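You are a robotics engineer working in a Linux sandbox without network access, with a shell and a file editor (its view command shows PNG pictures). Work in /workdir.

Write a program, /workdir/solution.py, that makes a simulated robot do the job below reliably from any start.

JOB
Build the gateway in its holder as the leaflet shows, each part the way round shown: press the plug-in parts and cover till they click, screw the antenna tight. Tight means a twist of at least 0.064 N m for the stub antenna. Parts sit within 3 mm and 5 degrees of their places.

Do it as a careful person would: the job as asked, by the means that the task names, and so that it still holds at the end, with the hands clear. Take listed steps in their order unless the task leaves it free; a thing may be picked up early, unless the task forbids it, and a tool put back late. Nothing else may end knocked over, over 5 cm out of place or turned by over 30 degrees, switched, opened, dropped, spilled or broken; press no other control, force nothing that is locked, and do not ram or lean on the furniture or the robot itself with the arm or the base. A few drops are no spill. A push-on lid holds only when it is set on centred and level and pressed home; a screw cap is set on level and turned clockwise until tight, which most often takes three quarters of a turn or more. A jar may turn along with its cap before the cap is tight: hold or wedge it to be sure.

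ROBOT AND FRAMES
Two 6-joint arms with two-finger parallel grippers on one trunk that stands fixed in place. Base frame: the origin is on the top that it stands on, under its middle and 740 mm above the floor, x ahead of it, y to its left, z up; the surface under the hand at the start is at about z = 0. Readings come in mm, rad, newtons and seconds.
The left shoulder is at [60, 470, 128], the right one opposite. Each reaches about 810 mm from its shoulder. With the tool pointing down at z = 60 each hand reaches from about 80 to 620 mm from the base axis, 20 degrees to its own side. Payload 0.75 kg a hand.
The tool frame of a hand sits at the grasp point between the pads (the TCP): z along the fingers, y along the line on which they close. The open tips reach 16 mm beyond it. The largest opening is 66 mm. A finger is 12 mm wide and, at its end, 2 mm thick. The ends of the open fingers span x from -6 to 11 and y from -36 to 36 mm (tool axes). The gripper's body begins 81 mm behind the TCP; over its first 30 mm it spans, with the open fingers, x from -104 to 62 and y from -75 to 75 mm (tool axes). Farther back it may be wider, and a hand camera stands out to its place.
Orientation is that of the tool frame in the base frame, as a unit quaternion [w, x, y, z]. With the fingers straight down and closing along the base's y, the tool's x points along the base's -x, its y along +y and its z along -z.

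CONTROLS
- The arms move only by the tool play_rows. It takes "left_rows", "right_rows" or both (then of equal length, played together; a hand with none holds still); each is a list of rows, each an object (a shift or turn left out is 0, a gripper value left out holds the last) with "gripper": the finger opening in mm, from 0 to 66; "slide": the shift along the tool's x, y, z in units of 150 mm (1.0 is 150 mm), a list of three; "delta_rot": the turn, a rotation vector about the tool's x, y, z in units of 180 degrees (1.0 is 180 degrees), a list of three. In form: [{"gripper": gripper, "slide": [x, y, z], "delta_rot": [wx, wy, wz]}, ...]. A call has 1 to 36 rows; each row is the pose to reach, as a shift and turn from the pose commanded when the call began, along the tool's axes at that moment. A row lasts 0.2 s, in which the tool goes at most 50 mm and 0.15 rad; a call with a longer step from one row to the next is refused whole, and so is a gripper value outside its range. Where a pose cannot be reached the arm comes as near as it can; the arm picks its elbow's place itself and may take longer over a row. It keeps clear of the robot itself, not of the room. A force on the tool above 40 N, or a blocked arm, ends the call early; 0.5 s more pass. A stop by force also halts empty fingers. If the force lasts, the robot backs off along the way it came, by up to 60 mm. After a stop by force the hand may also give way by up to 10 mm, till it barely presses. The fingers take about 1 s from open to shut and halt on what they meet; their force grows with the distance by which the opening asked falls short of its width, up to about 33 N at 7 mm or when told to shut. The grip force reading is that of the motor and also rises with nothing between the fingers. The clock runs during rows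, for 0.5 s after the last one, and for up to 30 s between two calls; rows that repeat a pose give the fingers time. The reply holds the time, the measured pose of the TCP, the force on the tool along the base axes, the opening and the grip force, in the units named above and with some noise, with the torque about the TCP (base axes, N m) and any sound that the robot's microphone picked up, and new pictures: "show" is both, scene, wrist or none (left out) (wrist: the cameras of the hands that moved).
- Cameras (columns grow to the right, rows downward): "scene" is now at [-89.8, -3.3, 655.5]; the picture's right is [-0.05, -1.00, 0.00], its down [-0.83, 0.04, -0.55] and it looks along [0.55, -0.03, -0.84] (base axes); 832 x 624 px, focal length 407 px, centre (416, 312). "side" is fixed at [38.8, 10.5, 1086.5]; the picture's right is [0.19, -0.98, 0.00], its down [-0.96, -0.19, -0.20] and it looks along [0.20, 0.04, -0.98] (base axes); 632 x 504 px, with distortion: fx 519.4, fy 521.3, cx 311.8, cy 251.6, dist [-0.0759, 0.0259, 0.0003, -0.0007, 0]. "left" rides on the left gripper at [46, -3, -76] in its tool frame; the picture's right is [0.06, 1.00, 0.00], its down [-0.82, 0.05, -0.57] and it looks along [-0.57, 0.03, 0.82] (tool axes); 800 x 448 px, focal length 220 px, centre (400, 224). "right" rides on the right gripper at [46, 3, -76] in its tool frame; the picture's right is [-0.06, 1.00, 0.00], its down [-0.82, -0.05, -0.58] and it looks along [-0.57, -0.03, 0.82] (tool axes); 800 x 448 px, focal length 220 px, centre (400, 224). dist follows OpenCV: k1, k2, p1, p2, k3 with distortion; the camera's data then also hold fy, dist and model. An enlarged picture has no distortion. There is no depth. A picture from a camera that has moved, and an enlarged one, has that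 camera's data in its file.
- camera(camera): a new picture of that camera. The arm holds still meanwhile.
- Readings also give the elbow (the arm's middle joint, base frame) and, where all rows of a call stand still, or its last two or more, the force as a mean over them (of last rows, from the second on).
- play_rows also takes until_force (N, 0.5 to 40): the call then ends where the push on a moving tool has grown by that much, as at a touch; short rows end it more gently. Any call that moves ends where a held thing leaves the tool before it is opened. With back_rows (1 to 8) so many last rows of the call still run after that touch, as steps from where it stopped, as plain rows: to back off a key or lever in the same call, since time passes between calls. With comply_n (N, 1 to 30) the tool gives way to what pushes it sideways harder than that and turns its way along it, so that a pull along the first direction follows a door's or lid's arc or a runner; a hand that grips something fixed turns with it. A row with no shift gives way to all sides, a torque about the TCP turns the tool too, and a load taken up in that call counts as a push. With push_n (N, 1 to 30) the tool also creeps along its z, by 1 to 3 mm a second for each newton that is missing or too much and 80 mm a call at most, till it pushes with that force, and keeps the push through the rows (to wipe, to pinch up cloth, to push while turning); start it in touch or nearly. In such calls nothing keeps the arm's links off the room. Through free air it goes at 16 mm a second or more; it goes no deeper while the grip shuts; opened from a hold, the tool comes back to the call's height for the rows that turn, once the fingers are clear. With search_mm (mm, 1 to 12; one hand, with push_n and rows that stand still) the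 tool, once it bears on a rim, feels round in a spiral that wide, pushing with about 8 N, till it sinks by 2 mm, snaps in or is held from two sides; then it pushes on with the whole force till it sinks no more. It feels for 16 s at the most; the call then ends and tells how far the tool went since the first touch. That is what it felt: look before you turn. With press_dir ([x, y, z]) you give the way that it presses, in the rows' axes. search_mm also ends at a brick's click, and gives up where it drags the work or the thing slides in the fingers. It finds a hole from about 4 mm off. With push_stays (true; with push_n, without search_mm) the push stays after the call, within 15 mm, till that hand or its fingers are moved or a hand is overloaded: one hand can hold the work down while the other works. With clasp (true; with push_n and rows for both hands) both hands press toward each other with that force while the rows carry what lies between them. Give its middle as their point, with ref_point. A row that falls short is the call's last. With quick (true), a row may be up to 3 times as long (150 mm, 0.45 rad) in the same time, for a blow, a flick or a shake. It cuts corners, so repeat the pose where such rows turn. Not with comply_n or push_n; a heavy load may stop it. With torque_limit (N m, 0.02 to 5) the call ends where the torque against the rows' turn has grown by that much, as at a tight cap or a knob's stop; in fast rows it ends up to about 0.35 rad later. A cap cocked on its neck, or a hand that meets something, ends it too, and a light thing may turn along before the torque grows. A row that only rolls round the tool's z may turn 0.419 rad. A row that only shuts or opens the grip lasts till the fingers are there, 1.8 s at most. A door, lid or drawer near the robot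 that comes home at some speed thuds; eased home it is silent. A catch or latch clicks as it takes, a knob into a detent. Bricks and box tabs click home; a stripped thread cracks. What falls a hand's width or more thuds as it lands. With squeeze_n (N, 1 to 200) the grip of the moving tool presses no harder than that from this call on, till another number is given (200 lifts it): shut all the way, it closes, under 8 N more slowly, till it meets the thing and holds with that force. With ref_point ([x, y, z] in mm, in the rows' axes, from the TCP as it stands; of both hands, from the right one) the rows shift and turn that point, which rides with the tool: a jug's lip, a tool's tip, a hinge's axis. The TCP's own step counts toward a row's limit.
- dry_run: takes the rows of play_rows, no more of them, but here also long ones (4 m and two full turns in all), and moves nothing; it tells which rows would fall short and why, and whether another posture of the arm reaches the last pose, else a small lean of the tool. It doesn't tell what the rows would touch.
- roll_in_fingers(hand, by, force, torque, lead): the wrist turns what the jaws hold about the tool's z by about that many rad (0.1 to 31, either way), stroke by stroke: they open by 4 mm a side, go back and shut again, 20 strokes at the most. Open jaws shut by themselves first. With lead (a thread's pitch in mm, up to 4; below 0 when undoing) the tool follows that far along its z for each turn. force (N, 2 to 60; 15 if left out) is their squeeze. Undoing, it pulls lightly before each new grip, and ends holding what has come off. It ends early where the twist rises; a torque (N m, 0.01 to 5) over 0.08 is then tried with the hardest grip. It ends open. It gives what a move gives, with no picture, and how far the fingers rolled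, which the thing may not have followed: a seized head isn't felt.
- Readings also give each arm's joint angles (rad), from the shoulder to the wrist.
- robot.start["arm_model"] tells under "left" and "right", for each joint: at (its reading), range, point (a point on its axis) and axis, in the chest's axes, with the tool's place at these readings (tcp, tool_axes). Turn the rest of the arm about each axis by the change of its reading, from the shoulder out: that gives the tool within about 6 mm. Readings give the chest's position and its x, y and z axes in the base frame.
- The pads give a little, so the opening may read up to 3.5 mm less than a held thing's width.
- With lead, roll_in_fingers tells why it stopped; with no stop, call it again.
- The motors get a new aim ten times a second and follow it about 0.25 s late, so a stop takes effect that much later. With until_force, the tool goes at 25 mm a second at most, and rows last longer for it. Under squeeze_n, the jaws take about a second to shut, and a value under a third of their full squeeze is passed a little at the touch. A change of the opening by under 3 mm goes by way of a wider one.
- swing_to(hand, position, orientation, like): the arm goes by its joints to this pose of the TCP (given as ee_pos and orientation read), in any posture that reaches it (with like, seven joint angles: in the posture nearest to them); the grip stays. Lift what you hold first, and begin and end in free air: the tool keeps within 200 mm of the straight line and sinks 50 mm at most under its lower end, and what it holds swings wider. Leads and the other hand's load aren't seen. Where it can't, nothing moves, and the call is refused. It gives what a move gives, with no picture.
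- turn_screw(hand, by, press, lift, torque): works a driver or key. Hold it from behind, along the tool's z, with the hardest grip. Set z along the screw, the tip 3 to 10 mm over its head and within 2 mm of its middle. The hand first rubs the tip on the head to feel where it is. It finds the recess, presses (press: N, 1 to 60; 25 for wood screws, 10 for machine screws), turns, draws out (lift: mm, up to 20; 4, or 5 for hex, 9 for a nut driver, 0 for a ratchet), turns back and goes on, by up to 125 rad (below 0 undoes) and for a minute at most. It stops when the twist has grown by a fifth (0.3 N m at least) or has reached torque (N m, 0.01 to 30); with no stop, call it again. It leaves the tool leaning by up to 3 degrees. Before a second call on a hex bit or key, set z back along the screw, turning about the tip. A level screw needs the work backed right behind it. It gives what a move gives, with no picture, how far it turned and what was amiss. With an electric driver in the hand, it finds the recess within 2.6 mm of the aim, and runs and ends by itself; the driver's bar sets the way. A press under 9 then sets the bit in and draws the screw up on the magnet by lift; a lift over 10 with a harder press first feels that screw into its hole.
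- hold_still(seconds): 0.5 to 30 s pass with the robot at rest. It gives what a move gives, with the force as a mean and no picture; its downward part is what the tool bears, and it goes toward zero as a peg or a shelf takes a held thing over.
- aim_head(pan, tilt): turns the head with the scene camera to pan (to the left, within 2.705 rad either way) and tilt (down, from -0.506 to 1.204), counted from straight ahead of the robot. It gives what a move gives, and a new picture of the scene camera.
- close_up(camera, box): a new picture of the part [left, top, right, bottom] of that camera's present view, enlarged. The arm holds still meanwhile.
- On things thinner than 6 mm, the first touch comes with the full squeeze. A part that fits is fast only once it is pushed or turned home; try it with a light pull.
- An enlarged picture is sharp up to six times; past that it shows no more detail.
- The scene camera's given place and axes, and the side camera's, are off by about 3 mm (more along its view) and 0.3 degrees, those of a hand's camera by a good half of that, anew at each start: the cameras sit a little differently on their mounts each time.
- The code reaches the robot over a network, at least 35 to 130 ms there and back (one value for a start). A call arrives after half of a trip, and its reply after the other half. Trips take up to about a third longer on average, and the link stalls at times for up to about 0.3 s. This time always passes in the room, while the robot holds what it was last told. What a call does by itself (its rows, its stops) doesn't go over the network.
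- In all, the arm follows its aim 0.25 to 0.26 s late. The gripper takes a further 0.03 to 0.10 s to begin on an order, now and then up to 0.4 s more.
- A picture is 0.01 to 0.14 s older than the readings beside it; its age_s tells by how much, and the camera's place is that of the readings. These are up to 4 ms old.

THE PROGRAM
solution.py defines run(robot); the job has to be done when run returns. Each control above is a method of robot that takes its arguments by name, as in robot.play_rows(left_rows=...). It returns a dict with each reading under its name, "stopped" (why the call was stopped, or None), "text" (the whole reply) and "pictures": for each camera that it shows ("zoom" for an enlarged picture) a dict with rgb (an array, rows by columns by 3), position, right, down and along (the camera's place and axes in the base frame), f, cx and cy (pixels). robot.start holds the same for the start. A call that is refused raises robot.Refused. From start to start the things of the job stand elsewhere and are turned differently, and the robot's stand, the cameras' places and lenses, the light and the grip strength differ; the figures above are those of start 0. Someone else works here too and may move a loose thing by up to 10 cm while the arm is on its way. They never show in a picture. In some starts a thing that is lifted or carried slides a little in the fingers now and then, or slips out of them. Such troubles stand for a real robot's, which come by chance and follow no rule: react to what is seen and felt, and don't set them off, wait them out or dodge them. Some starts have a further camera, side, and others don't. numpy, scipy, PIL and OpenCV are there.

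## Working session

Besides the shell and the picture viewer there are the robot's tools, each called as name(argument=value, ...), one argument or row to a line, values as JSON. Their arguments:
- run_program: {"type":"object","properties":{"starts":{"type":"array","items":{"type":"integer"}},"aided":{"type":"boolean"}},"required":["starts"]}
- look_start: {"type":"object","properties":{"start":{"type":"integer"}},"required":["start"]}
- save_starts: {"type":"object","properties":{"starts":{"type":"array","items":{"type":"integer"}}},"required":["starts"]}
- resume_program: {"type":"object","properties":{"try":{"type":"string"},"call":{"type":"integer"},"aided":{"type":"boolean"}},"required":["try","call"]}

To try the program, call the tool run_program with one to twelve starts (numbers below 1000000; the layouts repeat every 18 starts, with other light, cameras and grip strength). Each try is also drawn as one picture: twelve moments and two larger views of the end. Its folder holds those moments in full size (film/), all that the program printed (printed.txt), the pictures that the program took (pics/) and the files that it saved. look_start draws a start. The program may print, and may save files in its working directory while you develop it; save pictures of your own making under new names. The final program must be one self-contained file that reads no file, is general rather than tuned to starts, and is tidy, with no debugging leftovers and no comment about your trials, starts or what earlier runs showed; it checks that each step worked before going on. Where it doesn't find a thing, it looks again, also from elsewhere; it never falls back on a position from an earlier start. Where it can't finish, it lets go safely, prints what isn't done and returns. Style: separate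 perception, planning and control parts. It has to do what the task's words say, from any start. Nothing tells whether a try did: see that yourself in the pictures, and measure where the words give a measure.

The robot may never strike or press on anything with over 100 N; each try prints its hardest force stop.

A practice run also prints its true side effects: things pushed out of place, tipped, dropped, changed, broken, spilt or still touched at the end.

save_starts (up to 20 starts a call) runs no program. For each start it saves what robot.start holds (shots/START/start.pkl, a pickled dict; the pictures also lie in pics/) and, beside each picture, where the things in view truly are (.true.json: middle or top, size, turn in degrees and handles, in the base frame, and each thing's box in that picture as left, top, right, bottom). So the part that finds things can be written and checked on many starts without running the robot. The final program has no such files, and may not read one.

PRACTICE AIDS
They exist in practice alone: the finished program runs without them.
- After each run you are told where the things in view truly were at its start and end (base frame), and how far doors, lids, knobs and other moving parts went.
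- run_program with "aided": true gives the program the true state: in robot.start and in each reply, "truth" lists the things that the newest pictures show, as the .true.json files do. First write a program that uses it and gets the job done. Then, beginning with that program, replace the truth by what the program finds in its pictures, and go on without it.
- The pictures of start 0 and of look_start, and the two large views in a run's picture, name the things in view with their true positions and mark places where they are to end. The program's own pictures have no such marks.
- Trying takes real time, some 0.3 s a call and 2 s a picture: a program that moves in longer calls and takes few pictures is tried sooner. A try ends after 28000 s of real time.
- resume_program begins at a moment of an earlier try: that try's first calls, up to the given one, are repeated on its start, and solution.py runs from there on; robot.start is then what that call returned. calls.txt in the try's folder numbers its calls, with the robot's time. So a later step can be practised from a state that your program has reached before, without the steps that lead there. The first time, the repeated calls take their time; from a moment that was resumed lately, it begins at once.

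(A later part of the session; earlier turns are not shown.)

```bash
cd /workdir && cat src/c_parts.py
```

```text
# ======================================================================================
# The kit and the robot's own shape. A part's origin is the middle of its underside.
# ======================================================================================

TABLE, MAT = (105, 126, 148), (190, 148, 148)
BLACK, CHARCOAL, SLATE, GREY, LIGHT = (42, 44, 50), (68, 68, 72), (94, 96, 98), (143, 142, 138), (192, 191, 187)
WHITE, GOLD, COPPER, RED = (229, 226, 217), (225, 195, 115), (215, 145, 85), (190, 76, 71)
YELLOW, ORANGE, PURPLE = (231, 191, 63), (220, 125, 64), (119, 87, 163)
GREEN, BLUE, PALE_GREEN = (90, 158, 95), (95, 143, 210), (104, 183, 116)

ON_FRONT, ALONG_X = about("x", 90), about("y", 90)
LEDGE, BOARD_LEVEL, PCB = 15.0, 17.0, 3.0
RADIO_AT, INPUT_AT, RELAYS_AT, CELL_AT = (-47, -3.5), (47, -3.5), ((-8, 29), (28, 29)), (-45, 29)
SIGNAL_AT, POWER_AT, POST_AT = (-40, -31), (30, -31), (61, 32)
FINGERTIP = np.array([3.3, 0.0, 16.0])


def holder_model():
    """The holder with the housing in it."""
    m = Model()
    m.block(0, 0, 206, 130, 0, 8, GREY, bevel=0.7, creases=False)
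    for a, b in itertools.product((-1, 1), repeat=2):
        m.block(a * 84.45, b * 39.45, 7.7, 27.7, 8, 13.4, WHITE, bevel=0.5, creases=False)
        m.block(a * 69.9, b * 49.5, 19.4, 7.7, 8, 13.4, WHITE, bevel=0.5, creases=False)
        m.prism(circle(a * 96.7, b * 57.8, 8.5), 8, 8.6, (105, 105, 102), creases=False, trust=0.4)
    m.block(0, 0, 160, 90, 8, 11, SLATE, creases=False)
    m.rim(0, 0, 148.4, 78.5, 5.8, 11, LEDGE, SLATE)
    m.rim(0, 0, 148.4, 78.5, 2.2, LEDGE, 19.4, SLATE)
    m.block(0, -46.1, 15.7, 2, 8, 11.7, RED, creases=False)
    for x, y in ((-68, 33), (66, -32), (68, 33), (-66, -32)):
        m.prism(circle(x, y, 7.2), 11, BOARD_LEVEL, SLATE)
    for x, y in ((-68, 33), (66, -32)):
        m.stack([(circle(x, y, 3.7), BOARD_LEVEL), (circle(x, y, 3.7), 19), (circle(x, y, 1.5), 24)], GREY,
                creases=False)
    return m


def board_model():
    m, floor = Model(), PCB + 0.1
    m.block(0.1, 0, 146, 76.2, 0, PCB, (72, 125, 90), trust=0.5, creases=False)
    for (x, y), pad in ((RADIO_AT, PALE_GREEN), (INPUT_AT, BLUE)):
        m.rim(x, y, 46.1, 32.1, 2.0, PCB, 5.3, BLACK, chamfer=1.3)
        m.mark(rectangle(x, y, 46.1, 32.1), floor, pad, trust=0)
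        m.mark(rectangle(x + 19.65, y, 5.3, 19.35), floor, WHITE, 2)
        for i, side in itertools.product(range(6), (-1, 1)):
            m.mark(circle(x + (i - 2.5) * 5.71, y + side * 8, 2.45, 8), floor, GOLD, 2)
    for x, y in RELAYS_AT:
        m.rim(x, y, 20.1, 13.1, 2.0, PCB, 5.3, BLACK, chamfer=1.1)
        m.mark(rectangle(x, y, 20.1, 13.1), floor, CHARCOAL, trust=0)
        for a, b in itertools.product((-1, 1), repeat=2):
            m.mark(circle(x + a * 6, y + b * 2.87, 2.45, 8), floor, GOLD, 2)
    x, y = CELL_AT
    m.rim(x, y, 25.1, 14.5, 2.1, PCB, 5.5, BLACK, chamfer=1.1)
    m.mark(rectangle(x, y, 25.1, 14.5), floor, CHARCOAL, trust=0)
    m.mark(rectangle(x + 8.5, y, 8.1, 14.2), floor, RED, 2)
    for a, b in itertools.product((-1, 1), repeat=2):
        m.block(x + a * 9.5, y + b * 8, 3.6, 0.8, 5.5, 12.4, None, trust=0)
    for (x, y), ways, colour in ((SIGNAL_AT, 4, GREEN), (POWER_AT, 3, ORANGE)):
        m.rim(x, y, 5.1 * ways + 0.6, 11.6, 1.65, PCB, 8.65, colour, chamfer=1.4)
        m.mark(rectangle(x, y, 5.1 * ways + 0.6, 11.6), floor, colour, trust=0)
        for i in range(ways):
            m.mark(circle(x + (i - (ways - 1) / 2) * 5.08, y, 2.45, 8), floor, (185, 160, 85), 2)
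    m.block(0, -3, 22.1, 27.9, PCB, 21.5, (62, 62, 66), bevel=0.85, creases=False)
    for x, y in ((-67.6, 32.9), (65.8, -31.8)):
        m.mark(circle(x, y, 4.1), PCB, None, trust=0.5)
    m.stack([(circle(*POST_AT, diameter), z) for diameter, z in ((5.9, PCB), (5.9, 29), (3, 32))], (150, 125, 50),
            creases=False, trust=0.3)
    return m


def module_model(circuit, label):
    m = Model()
    m.block(0, 0, 46, 32, 0, 7.15, BLACK, bevel=0.85, creases=False)
    m.mark(rectangle(0, 0, 43, 29), 7.15, circuit, trust=0.3)
    m.block(-7.8, 0, 24.9, 22.45, 7.15, 14.2, (115, 125, 140), creases=False, trust=0.1)
    m.mark(rectangle(-7.8, 0, 24.9, 22.45), 14.2, (170, 172, 178), trust=0.3)
    m.mark(rectangle(-7.8, 0, 23.6, 21.1), 14.2, label, 2)
    m.block(17.4, 0, 7.7, 20.25, 7.15, 14.2, LIGHT, creases=False, trust=0.1)
    m.mark(rectangle(17.4, 0, 7.7, 20.25), 14.2, LIGHT)
    m.mark(rectangle(17.4, 0, 5.57, 18.1), 14.2, (48, 48, 50), 2)
    return m


def relay_model():
    m = Model()
    m.block(0, 0, 20, 12.9, 0, 16, YELLOW, bevel=0.4)
    for side in (-1, 1):
        m.mark(rectangle(side * 7.1, 0, 2, 8.15), 16, (48, 44, 42))
    return m


def cell_model():
    m = Model()
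    m.prism(circle(-7.25, 0, 14.5, 24), -12.5, 5.35, PURPLE, place=ALONG_X)
    m.prism(circle(-7.25, 0, 14.5, 24), 5.35, 11.35, RED, place=ALONG_X)
    return m


def cover_model():
    m = Model()
    m.block(0, 0, 160, 45, 0, 38, LIGHT)
    m.block(0, -33.75, 160, 22.5, 0, 12.7, LIGHT)
    m.block(0, 33.75, 160, 22.5, 0, 23.85, LIGHT)
    m.mark(rectangle(0, 0, 144.8, 30), 38, (55, 60, 72))
    m.mark(rectangle(*SIGNAL_AT, 22.6, 13.2), 12.7, (55, 65, 75))
    m.mark(rectangle(*POWER_AT, 17.5, 13.2), 12.7, (55, 65, 75))
    m.mark(circle(*POST_AT, 8.7), 23.85, (45, 45, 52))
    return m


def terminal_model(ways, colour):
    m = Model()
    m.block(0, 0, 5.08 * ways - 0.2, 10.9, 0, 24.9, colour, bevel=0.45, creases=False)
    for i in range(ways):
        x = (i - (ways - 1) / 2) * 5.08
        m.mark(circle(x, 0, 3.6), 24.9, None)
        for face in (ON_FRONT, about("z", 180) @ ON_FRONT):
            m.mark(rectangle(x, 16.6, 3.05, 4.05), 5.45, BLACK, place=face)
    return m


def antenna_model():
    m = Model()
    m.prism(circle(0, 0, 12.1, 20), 0, 11, COPPER, creases=False)
    profile = ((12.2, 11), (12.2, 50), (11.6, 54), (10.6, 56.5), (9, 57.6), (6, 58))
    m.stack([(circle(0, 0, diameter, 20), z) for diameter, z in profile], (62, 60, 68), creases=False)
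    return m


def leaflet_model():
    m = Model()
    m.stack([(rectangle(0, -95.5, 420, 2), 0), (rectangle(0, 38, 420, 2), 265)], WHITE, creases=False)
    return m


def leaflet_bulk():
    m = Model()
    m.stack([(rectangle(0, -10, 425, 213), 0), (rectangle(0, 28, 425, 22), 265)], None)
    return m


def finger_model(gap):
    """Both fingers in the tool's frame."""
    m, colour = Model(), (40, 41, 48)
    knuckle = np.array([(19.2, -38.8), (-20.7, -38.8), (-26.8, -55.8), (18.7, -59), (25.6, -54.8), (27.1, -50.8),
                        (26.1, -46.3)])
    for side in (-1, 1):
        def section(back, front, inner, outer):
            return rectangle((back + front) / 2, side * (gap + inner + outer) / 2, front - back, outer - inner)

        m.stack([(section(-20.7, 19.2, 5.8, 25.1), -38.8), (section(-1.5, 8.4, -0.15, 1.4), 15.9)], colour,
                creases=False)
        near, far = sorted((-side * (gap / 2 + 6.5), -side * (gap / 2 + 25.2)))
        m.prism(knuckle, near, far, colour, trust=0, place=ON_FRONT)
        m.prism(section(-22.3, 18.7, 8, 25.2), -97, -58, colour, trust=0)
    return m


def gripper_model():
    """The gripper's rail, its two cameras and the wrist, in the tool's frame."""
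    m = Model()
    m.block(-4, 0, 66, 150, -133, -83, None)
    m.prism(np.array([(-34, -110), (-105, -93), (-116, -117), (-73, -139), (-34, -134)]), -24, 24, None, place=ON_FRONT)
    m.block(42, 0, 42, 30, -96, -73, None)
    m.block(0, 0, 70, 70, -240, -133, None)
    return m


def stand_model(shoulders, head):
    """The mast that leans back to the head, and the feet of the arms."""
    m = Model()
    m.prism(circle(0, 0, 105), 0, 10, BLACK)
    m.stack([(circle(0, 0, 64), 0), (circle(head[0] - 45, head[1], 44), head[2] - 60)], BLACK)
    for x, y, z in shoulders:
        m.prism(circle(x, y, 225, 8), 0, 22, BLACK)
        m.prism(circle(x, y, 150), 22, z + 30, BLACK)
    return m


class Kind:
    """What is known of one sort of thing.

    areas: how many square mm of which colours a view from above shows of it.
    rests: the turns in which it may lie, the usual one first. period: the turn after which it looks the same.
    axis: the number of the axis about which it is round, if any.
    holds: where the fingertips go, along which of its axes they close, its width there, and the most that they
    may be open beyond that width.
    entry: the height above its seat at which it meets its guides. proud: the height at which it then comes to rest.
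    force: the hardest push to seat it (N). wedges: whether its guides grip it before it clicks.
    """

    def __init__(self, name, model, areas, rests=(), period=360, axis=None, holds=(), entry=0.0, proud=0.0,
                 force=0.0, wedges=False, bulk=None):
        self.name, self.model, self.areas, self.period, self.axis = name, model, areas, period, axis
        self.rests = [np.eye(4)] + list(rests)
        self.holds, self.entry, self.proud, self.force = holds, entry, proud, force
        self.wedges, self.bulk, self.corners = wedges, bulk or model, model.corners
        low, high = self.corners.min(0), self.corners.max(0)
        self.middle, self.size = (low + high) / 2, high - low
        self.span = float(np.linalg.norm(self.size))
        self.small, self.clicks = self.span < 80, force > 0

    def resting(self, rest, yaw, position):
        """Its pose with the middle over a position and the lowest corner at that position's height."""
        turned = about("z", yaw) @ rest
        middle = apply(turned, self.middle)
        return shift(*(position - np.r_[middle[:2], apply(turned, self.corners)[:, 2].min()])) @ turned

    def skin(self):
        return self.model.skin(self.span / 16)

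    def turned(self, axis, degrees):
        """A turn about one of its axes through its middle."""
        return shift(*self.middle) @ about(axis, degrees) @ shift(*-self.middle)

    def rolls(self, place):
        return [place @ self.turned("xyz"[self.axis], degrees) for degrees in range(0, 360, 2)]

    def tidied(self, place):
        """The same pose, with a round thing rolled so that its z (or else its x) points as far up as it can."""
        if self.axis is None or abs(place[2, self.axis]) > 0.8:
            return place
        return max(self.rolls(place), key=lambda rolled: rolled[2, 2 if self.axis == 0 else 0])

    def rolled_like(self, place, other):
        """The same pose, with a round thing rolled as it is in another."""
        return max(self.rolls(place), key=lambda rolled: np.sum(rolled[:3, :3] * other[:3, :3]))

    def lowest(self, place):
        return float(apply(place, self.corners)[:, 2].min())


TOPPLED = (about("x", 90), about("y", 90), about("x", 180))
MODULE_HOLDS = [((-4, 0, 8), "y", 22.5, 6), ((0, 0, 4.5), "y", 32, 16)]
LEAFLET = Kind("leaflet", leaflet_model(), {LIGHT: 60000}, bulk=leaflet_bulk())
HOLDER = Kind("holder", holder_model(), {LIGHT: 9000, SLATE: 9000})
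BOARD = Kind("main board", board_model(), {GREEN: 3500, BLUE: 700},
             holds=[((0, -3, 10), "y", 28, 16), ((0, -3, 10), "x", 22, 16)], entry=7)
INPUT = Kind("input module", module_model((44, 63, 101), BLUE), {BLUE: 400}, TOPPLED,
             holds=MODULE_HOLDS, entry=2.4, force=22)
RADIO = Kind("radio module", module_model((44, 80, 61), PALE_GREEN), {GREEN: 600}, TOPPLED,
             holds=MODULE_HOLDS, entry=2.4, force=22)
RELAY = Kind("relay", relay_model(), {YELLOW: 300}, TOPPLED, period=180,
             holds=[((0, 0, 7), "x", 20, 16), ((0, 0, 7), "y", 13, 16)], entry=2.4, force=22)
CELL = Kind("backup cell", cell_model(), {PURPLE: 200}, (about("y", 90), about("y", -90)), axis=0,
            holds=[((0, 0, 5.5), "y", 14.5, 16)], entry=9.5, proud=4.0, force=22, wedges=True)
COVER = Kind("cover", cover_model(), {LIGHT: 9000, BLACK: 2000},
             holds=[((0, 0, 27.5), "y", 45, 16)], entry=8.5, force=30)
SIGNAL = Kind("signal terminal", terminal_model(4, GREEN), {GREEN: 350}, TOPPLED, period=180,
              holds=[((0, 0, 16), "x", 20.2, 16), ((0, 0, 16), "y", 11, 16)], entry=8, force=22)
POWER = Kind("power terminal", terminal_model(3, ORANGE), {ORANGE: 250}, TOPPLED, period=180,
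             holds=[((0, 0, 16), "x", 15.1, 16), ((0, 0, 16), "y", 11, 16)], entry=8, force=22)
ANTENNA = Kind("stub antenna", antenna_model(), {BLACK: 450}, (about("y", 90),), axis=2,
               holds=[((0, 0, 32), "y", 12, 16)], entry=9.5, proud=2.0)


def on_board(spot, z=PCB):
    return shift(*spot, BOARD_LEVEL + z)


# The leaflet's steps in their order, each with the part's seat in the holder's frame.
STEPS = [(BOARD, shift(z=BOARD_LEVEL)), (INPUT, on_board(INPUT_AT)), (RADIO, on_board(RADIO_AT)),
         (RELAY, on_board(RELAYS_AT[0])), (RELAY, on_board(RELAYS_AT[1])), (CELL, on_board(CELL_AT) @ shift(x=0.4)),
         (COVER, shift(z=LEDGE + 0.9)), (SIGNAL, on_board(SIGNAL_AT)), (POWER, on_board(POWER_AT)),
         (ANTENNA, on_board(POST_AT, 23.5))]
ANTENNA_TORQUE = 0.064


class Thing:
    """One thing of the job, its seat, and where it was last seen (None while it is lost)."""

    def __init__(self, kind, seat=None):
        self.kind, self.seat, self.pose, self.fitted = kind, seat, None, False
        self.lost_at, self.not_at, self.snapped = None, [], False

    @property
    def middle(self):
        return apply(self.pose, self.kind.middle)

    def lose(self):
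        self.lost_at, self.pose = self.lost_at if self.pose is None else self.middle, None
```

```bash
cd /workdir && cat src/d_fit.py
```

```text
# ======================================================================================
# Perception: pictures, and fitting models to them
# ======================================================================================


def tones(colours):
    """Two hue coordinates and a lightly weighted brightness, which change little with the light."""
    logs = np.log(np.asarray(colours, np.float32) + 14)
    red, green, blue = logs[..., 0], logs[..., 1], logs[..., 2]
    return np.stack([red - green, (red + green) / 2 - blue, (red + green + blue) / 6], axis=-1)


def having_hue(pixels, colour, tolerance):
    close = np.linalg.norm((tones(pixels) - tones(colour))[:, :2], axis=1) < tolerance
    return pixels[close & (pixels.max(1) > 70)]


def white_balance(picture):
    """Gains for red, green and blue that give the table in a picture its usual colour."""
    pixels = np.asarray(picture["rgb"], np.float32)[::4, ::4].reshape(-1, 3)
    table = np.array(TABLE, float)
    for tolerance in (0.28, 0.18, 0.12):
        alike = having_hue(pixels, table, tolerance)
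        if len(alike) > 200:
            table = np.median(alike, axis=0)
    return TABLE / table


class View:
    """A picture, evened out in colour and exposure, and its camera's pose (x right, y down, z ahead)."""

    def __init__(self, picture, balance=1.0, camera_pose=None):
        rgb = np.asarray(picture["rgb"], np.float32) * np.asarray(balance, np.float32)
        pixels = rgb[::6, ::6].reshape(-1, 3)
        levels = np.concatenate([having_hue(pixels, colour, 0.16).mean(1) / np.mean(colour) for colour in (TABLE, MAT)])
        exposure = np.median(levels) if len(levels) > 0.15 * len(pixels) else pixels.mean() / 105
        self.smooth = cv2.GaussianBlur(rgb / np.float32(np.clip(exposure, 0.6, 1.6)), (0, 0), 0.9)
        self.focal, self.middle = float(picture["f"]), np.array([picture["cx"], picture["cy"]], float)
        self.size = np.array(rgb.shape[1::-1])
        axes = np.array([picture["right"], picture["down"], picture["along"]], float).T
        told = pose(Rotation.from_matrix(axes).as_matrix(), picture["position"])
        self.pose = told if camera_pose is None else camera_pose

    def pixels(self, local):
        return local[..., :2] / np.maximum(local[..., 2:], 1.0) * self.focal + self.middle

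    def project(self, points):
        return self.pixels(apply(inverse(self.pose), points))

    def rays(self, pixels):
        """Directions in the camera's frame, one unit deep."""
        flat = (np.asarray(pixels, float) - self.middle) / self.focal
        return np.concatenate([flat, np.ones_like(flat[..., :1])], axis=-1)

    def on_level(self, pixels, z):
        """Where the rays through these pixels meet a level plane."""
        rays = self.rays(pixels) @ self.pose[:3, :3].T
        return self.pose[:3, 3] + rays * (z - self.pose[2, 3]) / np.minimum(rays[..., 2:], -1e-3)

    def shows(self, pixels, margin=0):
        return np.all((pixels > margin) & (pixels < self.size - margin), axis=-1)

    def sample(self, pixels):
        grid = (pixels - 0.5).astype(np.float32)
        return cv2.remap(self.smooth, grid[..., 0], grid[..., 1], cv2.INTER_LINEAR, borderMode=cv2.BORDER_REPLICATE)


class Hits:
    """What the rays through some pixels meet first among things, given as (model, pose) pairs."""

    def __init__(self, view, things, pixels, up=UP):
        count = len(pixels)
        self.depth = np.full(count, np.inf)
        self.thing, self.solid = np.full(count, -1), np.full(count, -1)
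        self.colour, self.normal = np.full((count, 3), np.nan), np.zeros((count, 3))
        rays = view.rays(pixels)
        for number, (model, place) in enumerate(things):
            local = inverse(view.pose) @ place
            eye = inverse(local)[:3, 3]
            directions = rays @ local[:3, :3]
            for index, solid in enumerate(model.solids):
                corners = apply(local, solid.corners)
                if corners[:, 2].max() < 1:
                    continue
                chosen = np.arange(count)
                if corners[:, 2].min() > 1:
                    outline = view.pixels(corners)
                    low, high = outline.min(0), outline.max(0)
                    chosen = np.flatnonzero((pixels[:, 0] >= low[0]) & (pixels[:, 0] <= high[0])
                                            & (pixels[:, 1] >= low[1]) & (pixels[:, 1] <= high[1]))
                if not len(chosen):
                    continue
                slope = directions[chosen] @ solid.normals.T + 1e-12
                reach = (solid.offsets - solid.normals @ eye) / slope
                entries = np.where(slope < 0, reach, -np.inf)
                face, entry = entries.argmax(1), entries.max(1)
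                hit = (entry < np.where(slope > 0, reach, np.inf).min(1)) & (entry > 0) & (entry < self.depth[chosen])
                chosen = chosen[hit]
                self.depth[chosen], self.thing[chosen], self.solid[chosen] = entry[hit], number, index
                self.normal[chosen] = solid.normals[face[hit]] @ place[:3, :3].T
                self.colour[chosen] = np.nan if solid.colour is None else solid.colour
        self.colour *= (0.62 + 0.38 * np.clip(self.normal @ up, 0, 1))[:, None]


class Edges:
    """Points on the edges of a model that a view should show, with the colours on their two sides."""

    def __init__(self, view, model, place, others=(), spacing=7.0, up=UP):
        self.view = view
        local = inverse(view.pose) @ place
        ends = np.concatenate([solid.edges for solid in model.solids])
        owner = np.concatenate([np.full(len(solid.edges), i) for i, solid in enumerate(model.solids)])
        trust = np.array([solid.trust for solid in model.solids])[owner]
        flat = view.pixels(apply(local, ends))
        lengths = np.minimum(np.linalg.norm(flat[:, 1] - flat[:, 0], axis=1), 2000)
        counts = np.where((lengths > 1.2) & (trust > 0), np.ceil(lengths / spacing), 0).astype(int)
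        edge = np.repeat(np.arange(len(ends)), counts)
        share = (np.arange(len(edge)) - np.repeat(np.cumsum(counts) - counts, counts) + 0.5) / counts[edge]
        points = ends[edge, 0] + share[:, None] * (ends[edge, 1] - ends[edge, 0])
        seen = apply(local, points)
        keep = view.shows(view.pixels(seen), 4) & (seen[:, 2] > 20)
        edge, points, seen = edge[keep], points[keep], seen[keep]
        across = unit(flat[edge, 1] - flat[edge, 0])[:, ::-1] * (1, -1)
        pixels, n = view.pixels(seen), len(edge)
        things = [(model, place)] + list(others)
        hits = Hits(view, things, np.vstack([pixels - 0.05 * across, pixels + 0.05 * across,
                                             pixels - 1.8 * across, pixels + 1.8 * across]), up)
        depth, solid, thing = (a.reshape(4, n) for a in (hits.depth, hits.solid, hits.thing))
        colour, normal = hits.colour.reshape(4, n, 3), hits.normal.reshape(4, n, 3)
        own = (thing[:2] == 0) & (solid[:2] == owner[edge])
        visible = own.any(0) & (depth[:2].min(0) > seen[:, 2] - 0.4)
        visible &= ~((thing[2:] > 0) & (depth[2:] < seen[:, 2] - 1)).any(0)
        known = ~np.isnan(colour[..., 0])
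        plain = np.nan_to_num(colour, nan=0.0)
        sharp = (np.abs(plain[0] - plain[1]).max(1) > 8) | (known[0] != known[1])
        contrast = np.linalg.norm(plain[3] - plain[2], axis=1)
        outline = known[2] != known[3]
        inside = own.all(0)
        creases = np.array([solid.creases for solid in model.solids])[owner[edge]]
        keep = visible & sharp & (outline | (contrast > 25)) & (creases | ~inside)
        keep &= ~inside | (np.sum(normal[0] * normal[1], axis=1) < 0.85)
        self.points, self.across, self.edge = points[keep], across[keep], edge[keep]
        self.sides = colour[2:, keep]
        self.weight = (trust[edge] * np.minimum(lengths[edge] / counts[edge] / spacing, 1)
                       * np.where(inside, 0.3, 1.0))[keep]

    def search(self, place, reach):
        """Looks across each edge for the step in colour that suits it. Gives places and strengths."""
        pixels = self.view.project(apply(place, self.points))
        steps = np.arange(-reach - 3, reach + 4)
        lines = pixels[:, None] + steps[None, :, None] * self.across[:, None]
        along = 1.2 * self.across[:, None, ::-1] * (1, -1)
        profile = (self.view.sample(lines - along) + self.view.sample(lines + along)) / 2
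        level = 23 * np.sqrt(profile + 4)
        steepness = np.linalg.norm(level[:, 3:-1] - level[:, 1:-3], axis=2)
        left, middle, right = steepness[:, :-2], steepness[:, 1:-1], steepness[:, 2:]
        before, after = tones(profile[:, :-6]), tones(profile[:, 6:])
        first, second = tones(self.sides[0])[:, None], tones(self.sides[1])[:, None]
        expected = np.where(np.isnan(second), after, second) - np.where(np.isnan(first), before, first)
        suits = np.clip(np.sum(unit(expected) * unit(after - before), axis=2), 0, 1) ** 2
        likeness = np.exp(-np.nan_to_num(np.sum((before - first) ** 2, axis=2)) / 1.2
                          - np.nan_to_num(np.sum((after - second) ** 2, axis=2)) / 1.2)
        strength = suits * likeness * middle ** 2 / (middle ** 2 + 10 ** 2)
        strength *= (middle >= left) & (middle > right) & self.view.shows(lines[:, 3:-3], 2)
        best = np.argmax(strength * np.exp(-0.5 * (steps[3:-3] / (reach + 1)) ** 2), axis=1)
        pick = np.arange(len(best)), best
        fraction = 0.5 * (left[pick] - right[pick]) / np.minimum(left[pick] - 2 * middle[pick] + right[pick], -1e-6)
        found = pixels + (steps[3:-3][best] + np.clip(fraction, -0.5, 0.5))[:, None] * self.across
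        return found, strength[pick]

    def misfit(self, place, found):
        """How far each found edge lies from the model's (pixels), and its change with the pose."""
        view = self.view
        world = apply(place, self.points)
        local = apply(inverse(view.pose), world)
        gradient = np.c_[self.across, -np.sum(self.across * local[:, :2], axis=1) / local[:, 2]]
        gradient = (gradient * view.focal / local[:, 2:]) @ view.pose[:3, :3].T
        return (np.sum((found - view.pixels(local)) * self.across, axis=1),
                np.c_[gradient, np.cross(world - place[:3, 3], gradient)])


def stiffness(millimetres, degrees, axes=np.eye(3)):
    """Weights that tie a fit to its prior pose, from the doubt along and about three axes."""
    doubt = np.r_[np.broadcast_to(millimetres, 3), np.radians(np.broadcast_to(degrees, 3))]
    frame = np.kron(np.eye(2), axes[:3, :3])
    return frame @ np.diag(doubt ** -2.0) @ frame.T


class Fit:
    """The pose at which a model's edges best match those in some views.

    score is the share of the model's visible edges that were found where they should be.
    """

    def __init__(self, model, sights, start, weights, reaches=(12, 7, 4, 3), prior=None, up=UP, spacing=7.0):
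        self.pose, self.score, self.support, self.certainty = start, 0.0, 0.0, weights
        prior = start if prior is None else prior
        for reach in reaches:
            edges = [Edges(view, model, self.pose, others, spacing, up) for view, others in sights]
            edges = [e for e in edges if len(e.points) > 3]
            if not edges:
                self.score = 0.0
                return
            weight = np.concatenate([e.weight for e in edges])
            for _ in range(2):
                matches = [e.search(self.pose, reach) for e in edges]
                strength = np.concatenate([match[1] for match in matches])
                for width in (1.0, 0.6, 0.35, 0.3):
                    parts = [e.misfit(self.pose, match[0]) for e, match in zip(edges, matches)]
                    misfit, change = (np.concatenate(part) for part in zip(*parts))
                    trust = 0.5 * weight * strength / (1 + (misfit / (width * (reach + 1))) ** 2) ** 2
                    self.certainty = change.T @ (change * trust[:, None]) + weights
                    pull = change.T @ (trust * misfit) + weights @ difference(prior, self.pose)
                    self.pose = nudged(self.pose, np.linalg.solve(self.certainty, pull))
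            self.support = float(np.sum(weight * np.minimum(strength / 0.35, 1) * np.exp(-(misfit / 1.8) ** 2)))
            self.score = self.support / float(weight.sum())

    def doubt(self):
        """Standard errors of the position (mm) and of the turn (degrees), at their worst."""
        spread = np.linalg.inv(self.certainty)
        return (math.sqrt(np.linalg.eigvalsh(spread[:3, :3])[-1]),
                math.degrees(math.sqrt(np.linalg.eigvalsh(spread[3:, 3:])[-1])))
```

```bash
cd /workdir && cat src/e_find.py
```

```text
# ======================================================================================
# Perception: finding things
# ======================================================================================

TOP_SHADES, SIDE_SHADES = (0.7, 0.9, 1.15), (0.35, 0.55, 0.85)
PALETTE = {TABLE: (0.6, 0.8, 1.0, 1.2), MAT: (0.6, 0.8, 1.0, 1.2), BLACK: (0.7, 1.2), SLATE: (0.85, 1.15),
           LIGHT: (0.7, 0.9, 1.2), BLUE: (0.9, 1.15), GREEN: (0.5, 0.75, 1.1), YELLOW: (0.45, 0.7, 1.05),
           ORANGE: (0.45, 0.7, 1.05), PURPLE: (0.6, 1.0)}


def mismatch(picture_tones, colour, shades):
    """Squared distance of each pixel's tone from the nearest shade of a colour."""
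    return np.min([np.sum((picture_tones - tone) ** 2, axis=-1) for tone in tones(np.outer(shades, colour))], axis=0)


def nearest_colour(colours):
    picture_tones = tones(colours)
    return np.argmin([mismatch(picture_tones, colour, shades) for colour, shades in PALETTE.items()], axis=0)


class ColourMap:
    """The table from above, as one mask for each colour of the palette."""

    CELL, CORNER, CELLS = 2.0, np.array([-90.0, -640.0]), (430, 620)

    def __init__(self, view, radius=math.inf):
        cells = np.moveaxis(np.indices(self.CELLS), 0, -1)
        self.points = np.dstack([self.CORNER + cells * self.CELL, np.full(self.CELLS, 10.0)])
        self.view, pixels = view, view.project(self.points)
        shown = view.shows(pixels, 1) & (np.linalg.norm(self.points - view.pose[:3, 3], axis=-1) < radius)
        labels = np.where(shown, nearest_colour(view.sample(pixels)), -1)
        self.masks = {colour: labels == number for number, colour in enumerate(PALETTE)}
        self.bare = self.masks[TABLE].copy()

    def explain(self, model, place, wholly):
        """Takes the colours of a known thing off the map; with wholly, all that its outline covers."""
        hits = Hits(self.view, [(model, place)], self.view.project(self.points[::2, ::2]).reshape(-1, 2))
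        labels = np.where(hits.thing == 0, nearest_colour(np.nan_to_num(hits.colour)), -1)
        labels = np.kron(labels.reshape(self.points[::2, ::2].shape[:2]), np.ones((2, 2), int))
        for number, colour in enumerate(PALETTE):
            own = labels >= 0 if wholly or colour in (BLACK, SLATE, LIGHT) else labels == number
            self.masks[colour] &= cv2.dilate(own.astype(np.uint8), np.ones((7, 7), np.uint8)) == 0

    def spots(self, kind, count):
        """The places whose colours best suit a kind of thing."""
        spread = max(kind.size[:2].max(), 0.7 * kind.size[2]) / self.CELL / 2.4
        score = np.ones(self.CELLS, np.float32)
        for colour, area in kind.areas.items():
            mask = self.masks[colour].astype(np.float32)
            near, around = (cv2.GaussianBlur(mask, (0, 0), s) * 2 * math.pi * (s * self.CELL) ** 2 / area
                            for s in (spread, 2.5 * spread))
            score *= near / (near + 0.5) / (1 + (around / 4) ** 2)
        spots = []
        for _ in range(count):
            cell = np.unravel_index(score.argmax(), score.shape)
            if score[cell] < 0.15 ** len(kind.areas):
                break
            middle = self.view.on_level(self.view.project(self.points[cell]), 3 + kind.middle[2])
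            spots.append(np.r_[middle[:2], 3.0])
            cv2.circle(score, (int(cell[1]), int(cell[0])), int(2.2 * spread), 0, -1)
        return spots

    def is_bare(self, spot, radius):
        return self.bare[np.linalg.norm(self.points[..., :2] - spot[:2], axis=-1) < radius].mean() > 0.97


class Patch:
    """A coarse cut-out of a view, in which a model is slid about to where its colours fit best.

    Other things hide the model where they are nearer than its centre by the margin; elsewhere they are its ground.
    """

    HALF, LIMIT = 22, 0.12

    def __init__(self, view, centre, span, leeway, others, margin=0.0):
        self.view, self.centre = view, view.project(centre)
        depth = max(apply(inverse(view.pose), centre)[2], 30.0)
        scale = view.focal / depth
        self.step = 0.56 * span * scale / self.HALF
        self.leeway = int(leeway * scale / self.step) + 1
        pixels = self.grid(self.HALF + self.leeway)
        blur = 0.25 * self.step * np.array([(-1, -1), (-1, 1), (1, -1), (1, 1)])
        self.tones = tones(np.mean([view.sample(pixels + offset) for offset in blur], axis=0))
        hits = Hits(view, others, pixels.reshape(-1, 2))
        self.usable = view.shows(pixels) & (hits.depth.reshape(pixels.shape[:2]) > depth - margin)
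        self.ground = np.minimum(*(mismatch(self.tones, colour, PALETTE[colour]) for colour in (TABLE, MAT)))
        behind = np.nan_to_num(hits.colour).reshape(self.tones.shape)
        for step in itertools.product((-1, 0, 1), repeat=2):
            colours = np.roll(behind, step, (0, 1))
            alike = np.min([np.sum((self.tones - tones(colours * shade)) ** 2, axis=-1) for shade in TOP_SHADES], axis=0)
            self.ground = np.where(colours.any(axis=-1), np.minimum(self.ground, alike), self.ground)
        self.gains = {}

    def grid(self, half):
        steps = np.arange(-half, half + 1) * self.step
        return self.centre + np.stack(np.meshgrid(steps, steps), axis=-1)

    def gain(self, colour, on_top):
        """How much better than the bare ground a colour explains each pixel, from -1 to 1."""
        if (colour, on_top) not in self.gains:
            own = mismatch(self.tones, colour, TOP_SHADES if on_top else SIDE_SHADES)
            gain = np.exp(-own / self.LIMIT) - np.exp(-self.ground / self.LIMIT * 2)
            self.gains[colour, on_top] = (gain * self.usable).astype(np.float32)
        return self.gains[colour, on_top]

    def scores(self, model, place):
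        """The summed gain of a model for every shift, and the number of cells that it covers."""
        pixels = self.grid(self.HALF)
        hits = Hits(self.view, [(model, place)], pixels.reshape(-1, 2))
        colours = list({solid.colour for solid in model.solids} - {None})
        numbers = np.array([colours.index(s.colour) if s.colour else -1 for s in model.solids] + [-1])[hits.solid]
        total = np.zeros((2 * self.leeway + 1,) * 2, np.float32)
        for (number, colour), on_top in itertools.product(enumerate(colours), (True, False)):
            mask = (numbers == number) & ((hits.normal[:, 2] > 0.6) == on_top)
            if mask.any():
                mask = mask.reshape(pixels.shape[:2]).astype(np.float32)
                total += cv2.matchTemplate(self.gain(colour, on_top), mask, cv2.TM_CCORR)
        return total, max(int(np.sum(numbers >= 0)), 1)

    def slide(self, kind, place):
        """The gain at the best level shift of a thing, and its pose there."""
        total, _ = self.scores(kind.model, place)
        row, column = np.unravel_index(total.argmax(), total.shape)
        middle = apply(place, kind.middle)
        pixel = self.view.project(middle) + (np.array([column, row]) - self.leeway) * self.step
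        return float(total[row, column]), shift(*(self.view.on_level(pixel, middle[2]) - middle)) @ place


class Sighting:
    """A fitted pose of a thing, and how well its edges and its colours agree with the view."""

    def __init__(self, view, kind, start, others, height_doubt, rough=True, may_lean=False):
        tilt_doubt = 10.0 if kind.small or may_lean else 1.5
        scale = view.focal / np.linalg.norm(apply(start, kind.middle) - view.pose[:3, 3])
        reach = int(np.clip(0.07 * kind.span * scale, 4, 18))
        fit = Fit(kind.model, [(view, others)], start, stiffness((20, 20, height_doubt), (tilt_doubt, tilt_doubt, 15)),
                  (reach, (reach + 5) // 2, 4, 3) if rough else (4, 3),
                  spacing=float(np.clip(kind.span * scale / 45, 2.5, 7)))
        patch = Patch(view, apply(fit.pose, kind.middle), kind.span, 0, others)
        total, cells = patch.scores(kind.model, fit.pose)
        self.pose, self.edges, self.fill = kind.tidied(fit.pose), fit.score, float(total.max()) / cells
        self.merit = fit.support * fit.score ** 2 * math.sqrt(max(self.fill, 0.0))
        self.sure = self.edges > 0.55 and self.fill > 0.12


def resting_poses(kind, spot):
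    """Every way in which a thing may lie at a spot, in steps of a turn fine enough to start a fit."""
    places = []
    for rest in kind.rests:
        round_from_above = kind.axis is not None and abs(rest[2, kind.axis]) > 0.9
        period = 1 if round_from_above else kind.period if rest[2, 2] > 0.9 else 360
        places += [kind.resting(rest, yaw, spot) for yaw in np.arange(0, period, 15 if kind.small else 10)]
    return places


def twins(view, kind, place):
    """The other poses in which a box shows the same outline: turned over, or mirrored in depth."""
    middle = apply(place, kind.middle)
    sight = unit(middle - view.pose[:3, 3])
    mirrored = pose((np.eye(3) - 2 * np.outer(sight, sight)) @ place[:3, :3] * (1, 1, -1), middle) @ shift(*-kind.middle)
    return [mirrored] + [start @ kind.turned(axis, 180) for start in (place, mirrored) for axis in "xyz"]


def brought_forward(view, kind, place, supports):
    """The pose on the same line of sight at which a thing is clear of the supports, and rests on them."""
    points = apply(inverse(view.pose) @ place, kind.skin)
    sunk = float(np.max(points[:, 2] - Hits(view, supports, view.pixels(points)).depth, initial=0.0))
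    middle = apply(place, kind.middle)
    return shift(*((view.pose[:3, 3] - middle) * sunk / max(apply(inverse(view.pose), middle)[2], 30.0))) @ place


def leanings(kind, place):
    """Poses in which a thing is tipped from this one to all sides."""
    middle = apply(place, kind.middle)
    return [swung(place, middle, about("z", yaw)[:3, 0] * tilt)
            for yaw in range(0, 360, 45) for tilt in ((0.35, 0.7) if kind.small else (0.21, 0.45))]


def tippings(view, kind, place):
    """A pose and, for a small part, the same tipped to four sides about its end that is nearest the camera."""
    corners = apply(place, kind.corners)
    distances = np.linalg.norm(corners - view.pose[:3, 3], axis=1)
    pivot = corners[distances < distances.min() + 0.25 * kind.span].mean(0)
    turns = [view.pose[:3, axis] * angle for axis in (0, 1) for angle in (-0.17, 0.17)] if kind.small else []
    return [place] + [swung(place, pivot, vector) for vector in turns]


def best_fit(view, kind, starts, others, weights, prior=None):
    return max((Fit(kind.model, [(view, others)], start, weights, (14, 8, 5, 3), prior, spacing=4.0) for start in starts),
               key=lambda fit: fit.support * fit.score)


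def recognise(view, kind, guesses, leeway, others=(), supports=(), height_doubt=3.0):
    """The best sighting of a thing, starting from some guessed poses that may be leeway mm off.

    supports are those of the other things on which it may have come to lie.
    """
    patch = Patch(view, apply(guesses[0], kind.middle), kind.span, leeway, others, 70.0 if supports else 0.0)

    def best_from(places, may_lean=False):
        starts, sightings = [], []
        for _, place in sorted((patch.slide(kind, place) for place in places), key=lambda entry: -entry[0]):
            if len(starts) < 4 and all(apart(place, start)[1] > (10 if may_lean else 20) for start in starts):
                starts.append(place)
        for start in starts:
            sightings.append(Sighting(view, kind, start, others, height_doubt, may_lean=may_lean))
            raised = brought_forward(view, kind, start, supports)
            if raised[2, 3] > start[2, 3] + 3:
                sightings.append(Sighting(view, kind, raised, others, height_doubt, may_lean=True))
        return max(sightings, key=rank)

    def rank(sighting):
        return sighting.merit * (1.0 if sighting.pose[2, 2] > -0.5 else 0.85)

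    best = best_from(guesses)
    if best.edges < 0.7 and best.fill > 0.05 and supports:
        best = max(best, best_from(leanings(kind, best.pose), may_lean=True), key=rank)
    if kind.small and len(guesses) > 1:
        best = max([best] + [Sighting(view, kind, twin, others, height_doubt, rough=False)
                             for twin in twins(view, kind, best.pose)], key=rank)
    return best
```

```bash
cd /workdir && cat src/f_eyes.py
```

```text
# ======================================================================================
# Perception: taking pictures for a purpose
# ======================================================================================


class Eyes:
    """The scene camera and the two hand cameras."""

    def __init__(self, robot):
        self.robot = robot
        pictures = robot.start["pictures"]
        self.balance = {name: white_balance(picture) for name, picture in pictures.items()}
        self.lenses = {name: View(picture) for name, picture in pictures.items()}
        self.mounts = {}

    def whole(self, camera, camera_pose=None):
        return View(self.robot.camera(camera=camera)["pictures"][camera], self.balance[camera], camera_pose)

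    def close_up(self, camera, points, camera_pose=None, most=6.0):
        """An enlarged view that holds the given points."""
        lens = self.lenses[camera]
        pixels = lens.pixels(apply(inverse(lens.pose if camera_pose is None else camera_pose), points))
        low, high = np.clip(pixels.min(0), 0, lens.size), np.clip(pixels.max(0), 0, lens.size)
        half = lens.size / 2 * np.clip(((high - low) / lens.size).max(), 1 / most, 1)
        if half[0] > 0.45 * lens.size[0]:
            return self.whole(camera, camera_pose)
        middle = np.clip((low + high) / 2, half, lens.size - half)
        box = [int(round(side)) for side in np.r_[middle - half, middle + half]]
        return View(self.robot.close_up(camera=camera, box=box)["pictures"]["zoom"], self.balance[camera], camera_pose)

    def find_mount(self, arm):
        """Works out where a hand's camera sits from how it sees the fingers. The arm is still where it began."""
        told = inverse(arm.reading) @ self.lenses[arm.side].pose
        fingers = finger_model(arm.gap)
        tips = around(FINGERTIP, (12, arm.gap / 2 + 10, 12))
        sights = [(View(self.robot.start["pictures"][arm.side], self.balance[arm.side], told), ()),
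                  (self.close_up(arm.side, tips, told), ())]
        rough = Fit(fingers, sights[:1], np.eye(4), stiffness(3, 0.2), (12, 8, 5, 3), up=-UP)
        fit = Fit(fingers, sights, rough.pose, stiffness(3, 0.2), (5, 3), prior=np.eye(4), up=-UP)
        self.mounts[arm.side] = inverse(fit.pose) @ told

    def from_hand(self, arm, points=None, most=6.0):
        """A view of a hand's camera, and the fingers that stand in it."""
        tool = arm.tool
        camera_pose = tool @ self.mounts[arm.side]
        view = self.whole(arm.side, camera_pose) if points is None else self.close_up(arm.side, points, camera_pose, most)
        return view, [(finger_model(arm.gap), tool)]

    def lying(self, arm, thing, things):
        """The pose of a loose thing under a hand, or None if it is not there."""
        kind, middle, leeway = thing.kind, thing.middle, 18
        view, fingers = self.from_hand(arm, around(middle, np.r_[[0.4 * kind.span + leeway] * 2, kind.size[2] / 2]))
        others = fingers + placed(things, without=thing)
        guesses = [thing.pose] + (resting_poses(kind, np.r_[middle[:2], kind.lowest(thing.pose)]) if kind.small else [])
        sighting = recognise(view, kind, guesses, leeway, others, supports_near(middle, kind, things, thing), 8.0)
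        fit = best_fit(view, kind, tippings(view, kind, sighting.pose), others, stiffness(8, 6))
        return kind.tidied(fit.pose) if max(sighting.edges, fit.score) > 0.55 and sighting.fill > 0.12 else None

    def again(self, arm, kind, place, others=()):
        """The fit of a thing that a hand's camera saw a moment ago."""
        view, fingers = self.from_hand(arm, apply(place, around(kind.middle, kind.size / 2 + 7)))
        return best_fit(view, kind, tippings(view, kind, place), fingers + list(others), stiffness(3, 3), place)

    def held(self, arm, kind, in_tool):
        """The fit of a part in the fingers, starting from its expected pose in the tool's frame."""
        expected = arm.tool @ in_tool
        view, fingers = self.from_hand(arm, apply(expected, around(kind.middle, kind.size / 2 + 7)))
        weights = stiffness((3, 0.7, 3), (2, 8, 2), arm.tool)
        starts = tippings(view, kind, expected) + [Sighting(view, kind, expected, fingers, 3.0).pose]
        fit = best_fit(view, kind, starts, fingers, weights, expected)
        if fit.score < 0.5:
            pads, (across, closing, along) = apply(arm.tool, FINGERTIP - (0, 0, 3)), arm.tool[:3, :3].T
            starts = [shift(*(across * x + along * z)) @ swung(expected, pads, closing * angle)
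                      for angle in np.linspace(-1, 1, 7) * (1.0 if kind.small else 0.4)
                      for x, z in ((0, 0), (0, 4), (-4, 1), (4, 1))]
            fit = best_fit(view, kind, starts + [fit.pose], fingers, weights)
        return fit

    def fixed(self, arm, kind, place, load=(), leeway=0):
        """The fit of a thing whose true pose is known, as a hand's camera shows it."""
        view, fingers = self.from_hand(arm, apply(place, around(kind.middle, kind.size / 2 + 4 + leeway)))
        others = fingers + list(load)
        starts = [place]
        if leeway:
            starts.append(Patch(view, apply(place, kind.middle), kind.span, leeway, others).slide(kind, place)[1])
        weights = stiffness(leeway + 2, 3 if leeway else 0.7)
        reaches = (20, 12, 7, 4, 3) if leeway else (7, 4, 3)
        return max((Fit(kind.model, [(view, others)], start, weights, reaches, prior=place) for start in starts),
                   key=lambda fit: fit.support)


def around(point, reach):
    """The corners of a box about a point."""
    return point + np.array(list(itertools.product((-1, 1), repeat=3))) * reach


def placed(things, without=None):
    return [(thing.kind.model, thing.pose) for thing in things if thing.pose is not None and thing is not without]


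def supports_near(spot, kind, things, without=None):
    """The known things on which a thing seen at a spot may be lying."""
    near = [thing for thing in things if thing.pose is not None and thing.kind is not LEAFLET and thing is not without
            and np.linalg.norm((thing.middle - spot)[:2]) < (thing.kind.span + kind.span) / 2 + 30]
    return placed(thing for thing in near if thing.fitted or not (thing.kind.small and kind.small))


def levelled(view, kind, place):
    """A big thing's pose, laid flat on the table and still in the same line of sight."""
    middle = view.on_level(view.project(apply(place, kind.middle)), kind.middle[2])
    return kind.resting(np.eye(4), heading(place[:3, 0]), np.r_[middle[:2], 0.0])


class Search:
    """Looks for lost things in what one camera shows."""

    def __init__(self, view, close_up, things, fixtures, radius=math.inf):
        self.view, self.close_up, self.things, self.fixtures = view, close_up, things, fixtures
        self.map = ColourMap(view, radius)
        for model, place in fixtures:
            self.map.explain(model, place, wholly=True)
        for thing in things:
            if thing.pose is not None:
                self.map.explain(thing.kind.model, thing.pose, wholly=thing.kind is LEAFLET)

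    def find(self, thing):
        kind = thing.kind
        spots = [(spot, 25 if kind.small else 55) for spot in self.map.spots(kind, 4)]
        if thing.lost_at is not None:
            below = self.view.on_level(self.view.project(np.r_[thing.lost_at[:2], min(thing.lost_at[2], 45)]), 3.0)
            if self.view.shows(self.view.project(below), 10):
                spots.insert(min(len(spots), 1), (below, 55))
        for spot, leeway in spots:
            view, sighting = self.leaflet(spot) if kind is LEAFLET else self.part(kind, spot, leeway)
            middle = apply(sighting.pose, kind.middle)
            if sighting.sure and not self.is_taken(kind, sighting.pose) and not self.is_ruled_out(thing, middle):
                flat = not kind.small and lean(sighting.pose[:3, 2]) < 4 and kind.lowest(sighting.pose) < 12
                thing.pose = levelled(view, kind, sighting.pose) if flat or kind is LEAFLET else sighting.pose
                self.map.explain(kind.model, thing.pose, wholly=kind is LEAFLET)
                return

    def part(self, kind, spot, leeway):
        view = self.close_up(around(spot + UP * kind.middle[2], np.r_[[0.4 * kind.span + leeway] * 2, 0]))
        others = placed(self.things) + self.fixtures
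        return view, recognise(view, kind, resting_poses(kind, spot), leeway, others, supports_near(spot, kind, self.things))

    def leaflet(self, spot):
        for leeway in (200, 60):
            facing = heading(spot) - 90
            guesses = [LEAFLET.resting(np.eye(4), facing + yaw, spot) for yaw in range(-45, 46, 5)]
            sighting = recognise(self.view, LEAFLET, guesses, leeway)
            spot = np.r_[apply(sighting.pose, LEAFLET.middle)[:2], 0.0]
        return self.view, sighting

    def is_taken(self, kind, place):
        """Whether a known thing of the same sort is already there."""
        return any(np.linalg.norm(thing.middle - apply(place, kind.middle)) < 9
                   for thing in self.things if thing.pose is not None and thing.kind.small and kind.small)

    @staticmethod
    def is_ruled_out(thing, middle):
        """Whether a hand's camera has twice failed to find the thing there."""
        return sum(np.linalg.norm(middle - place) < 8 for place in thing.not_at) > 1
```

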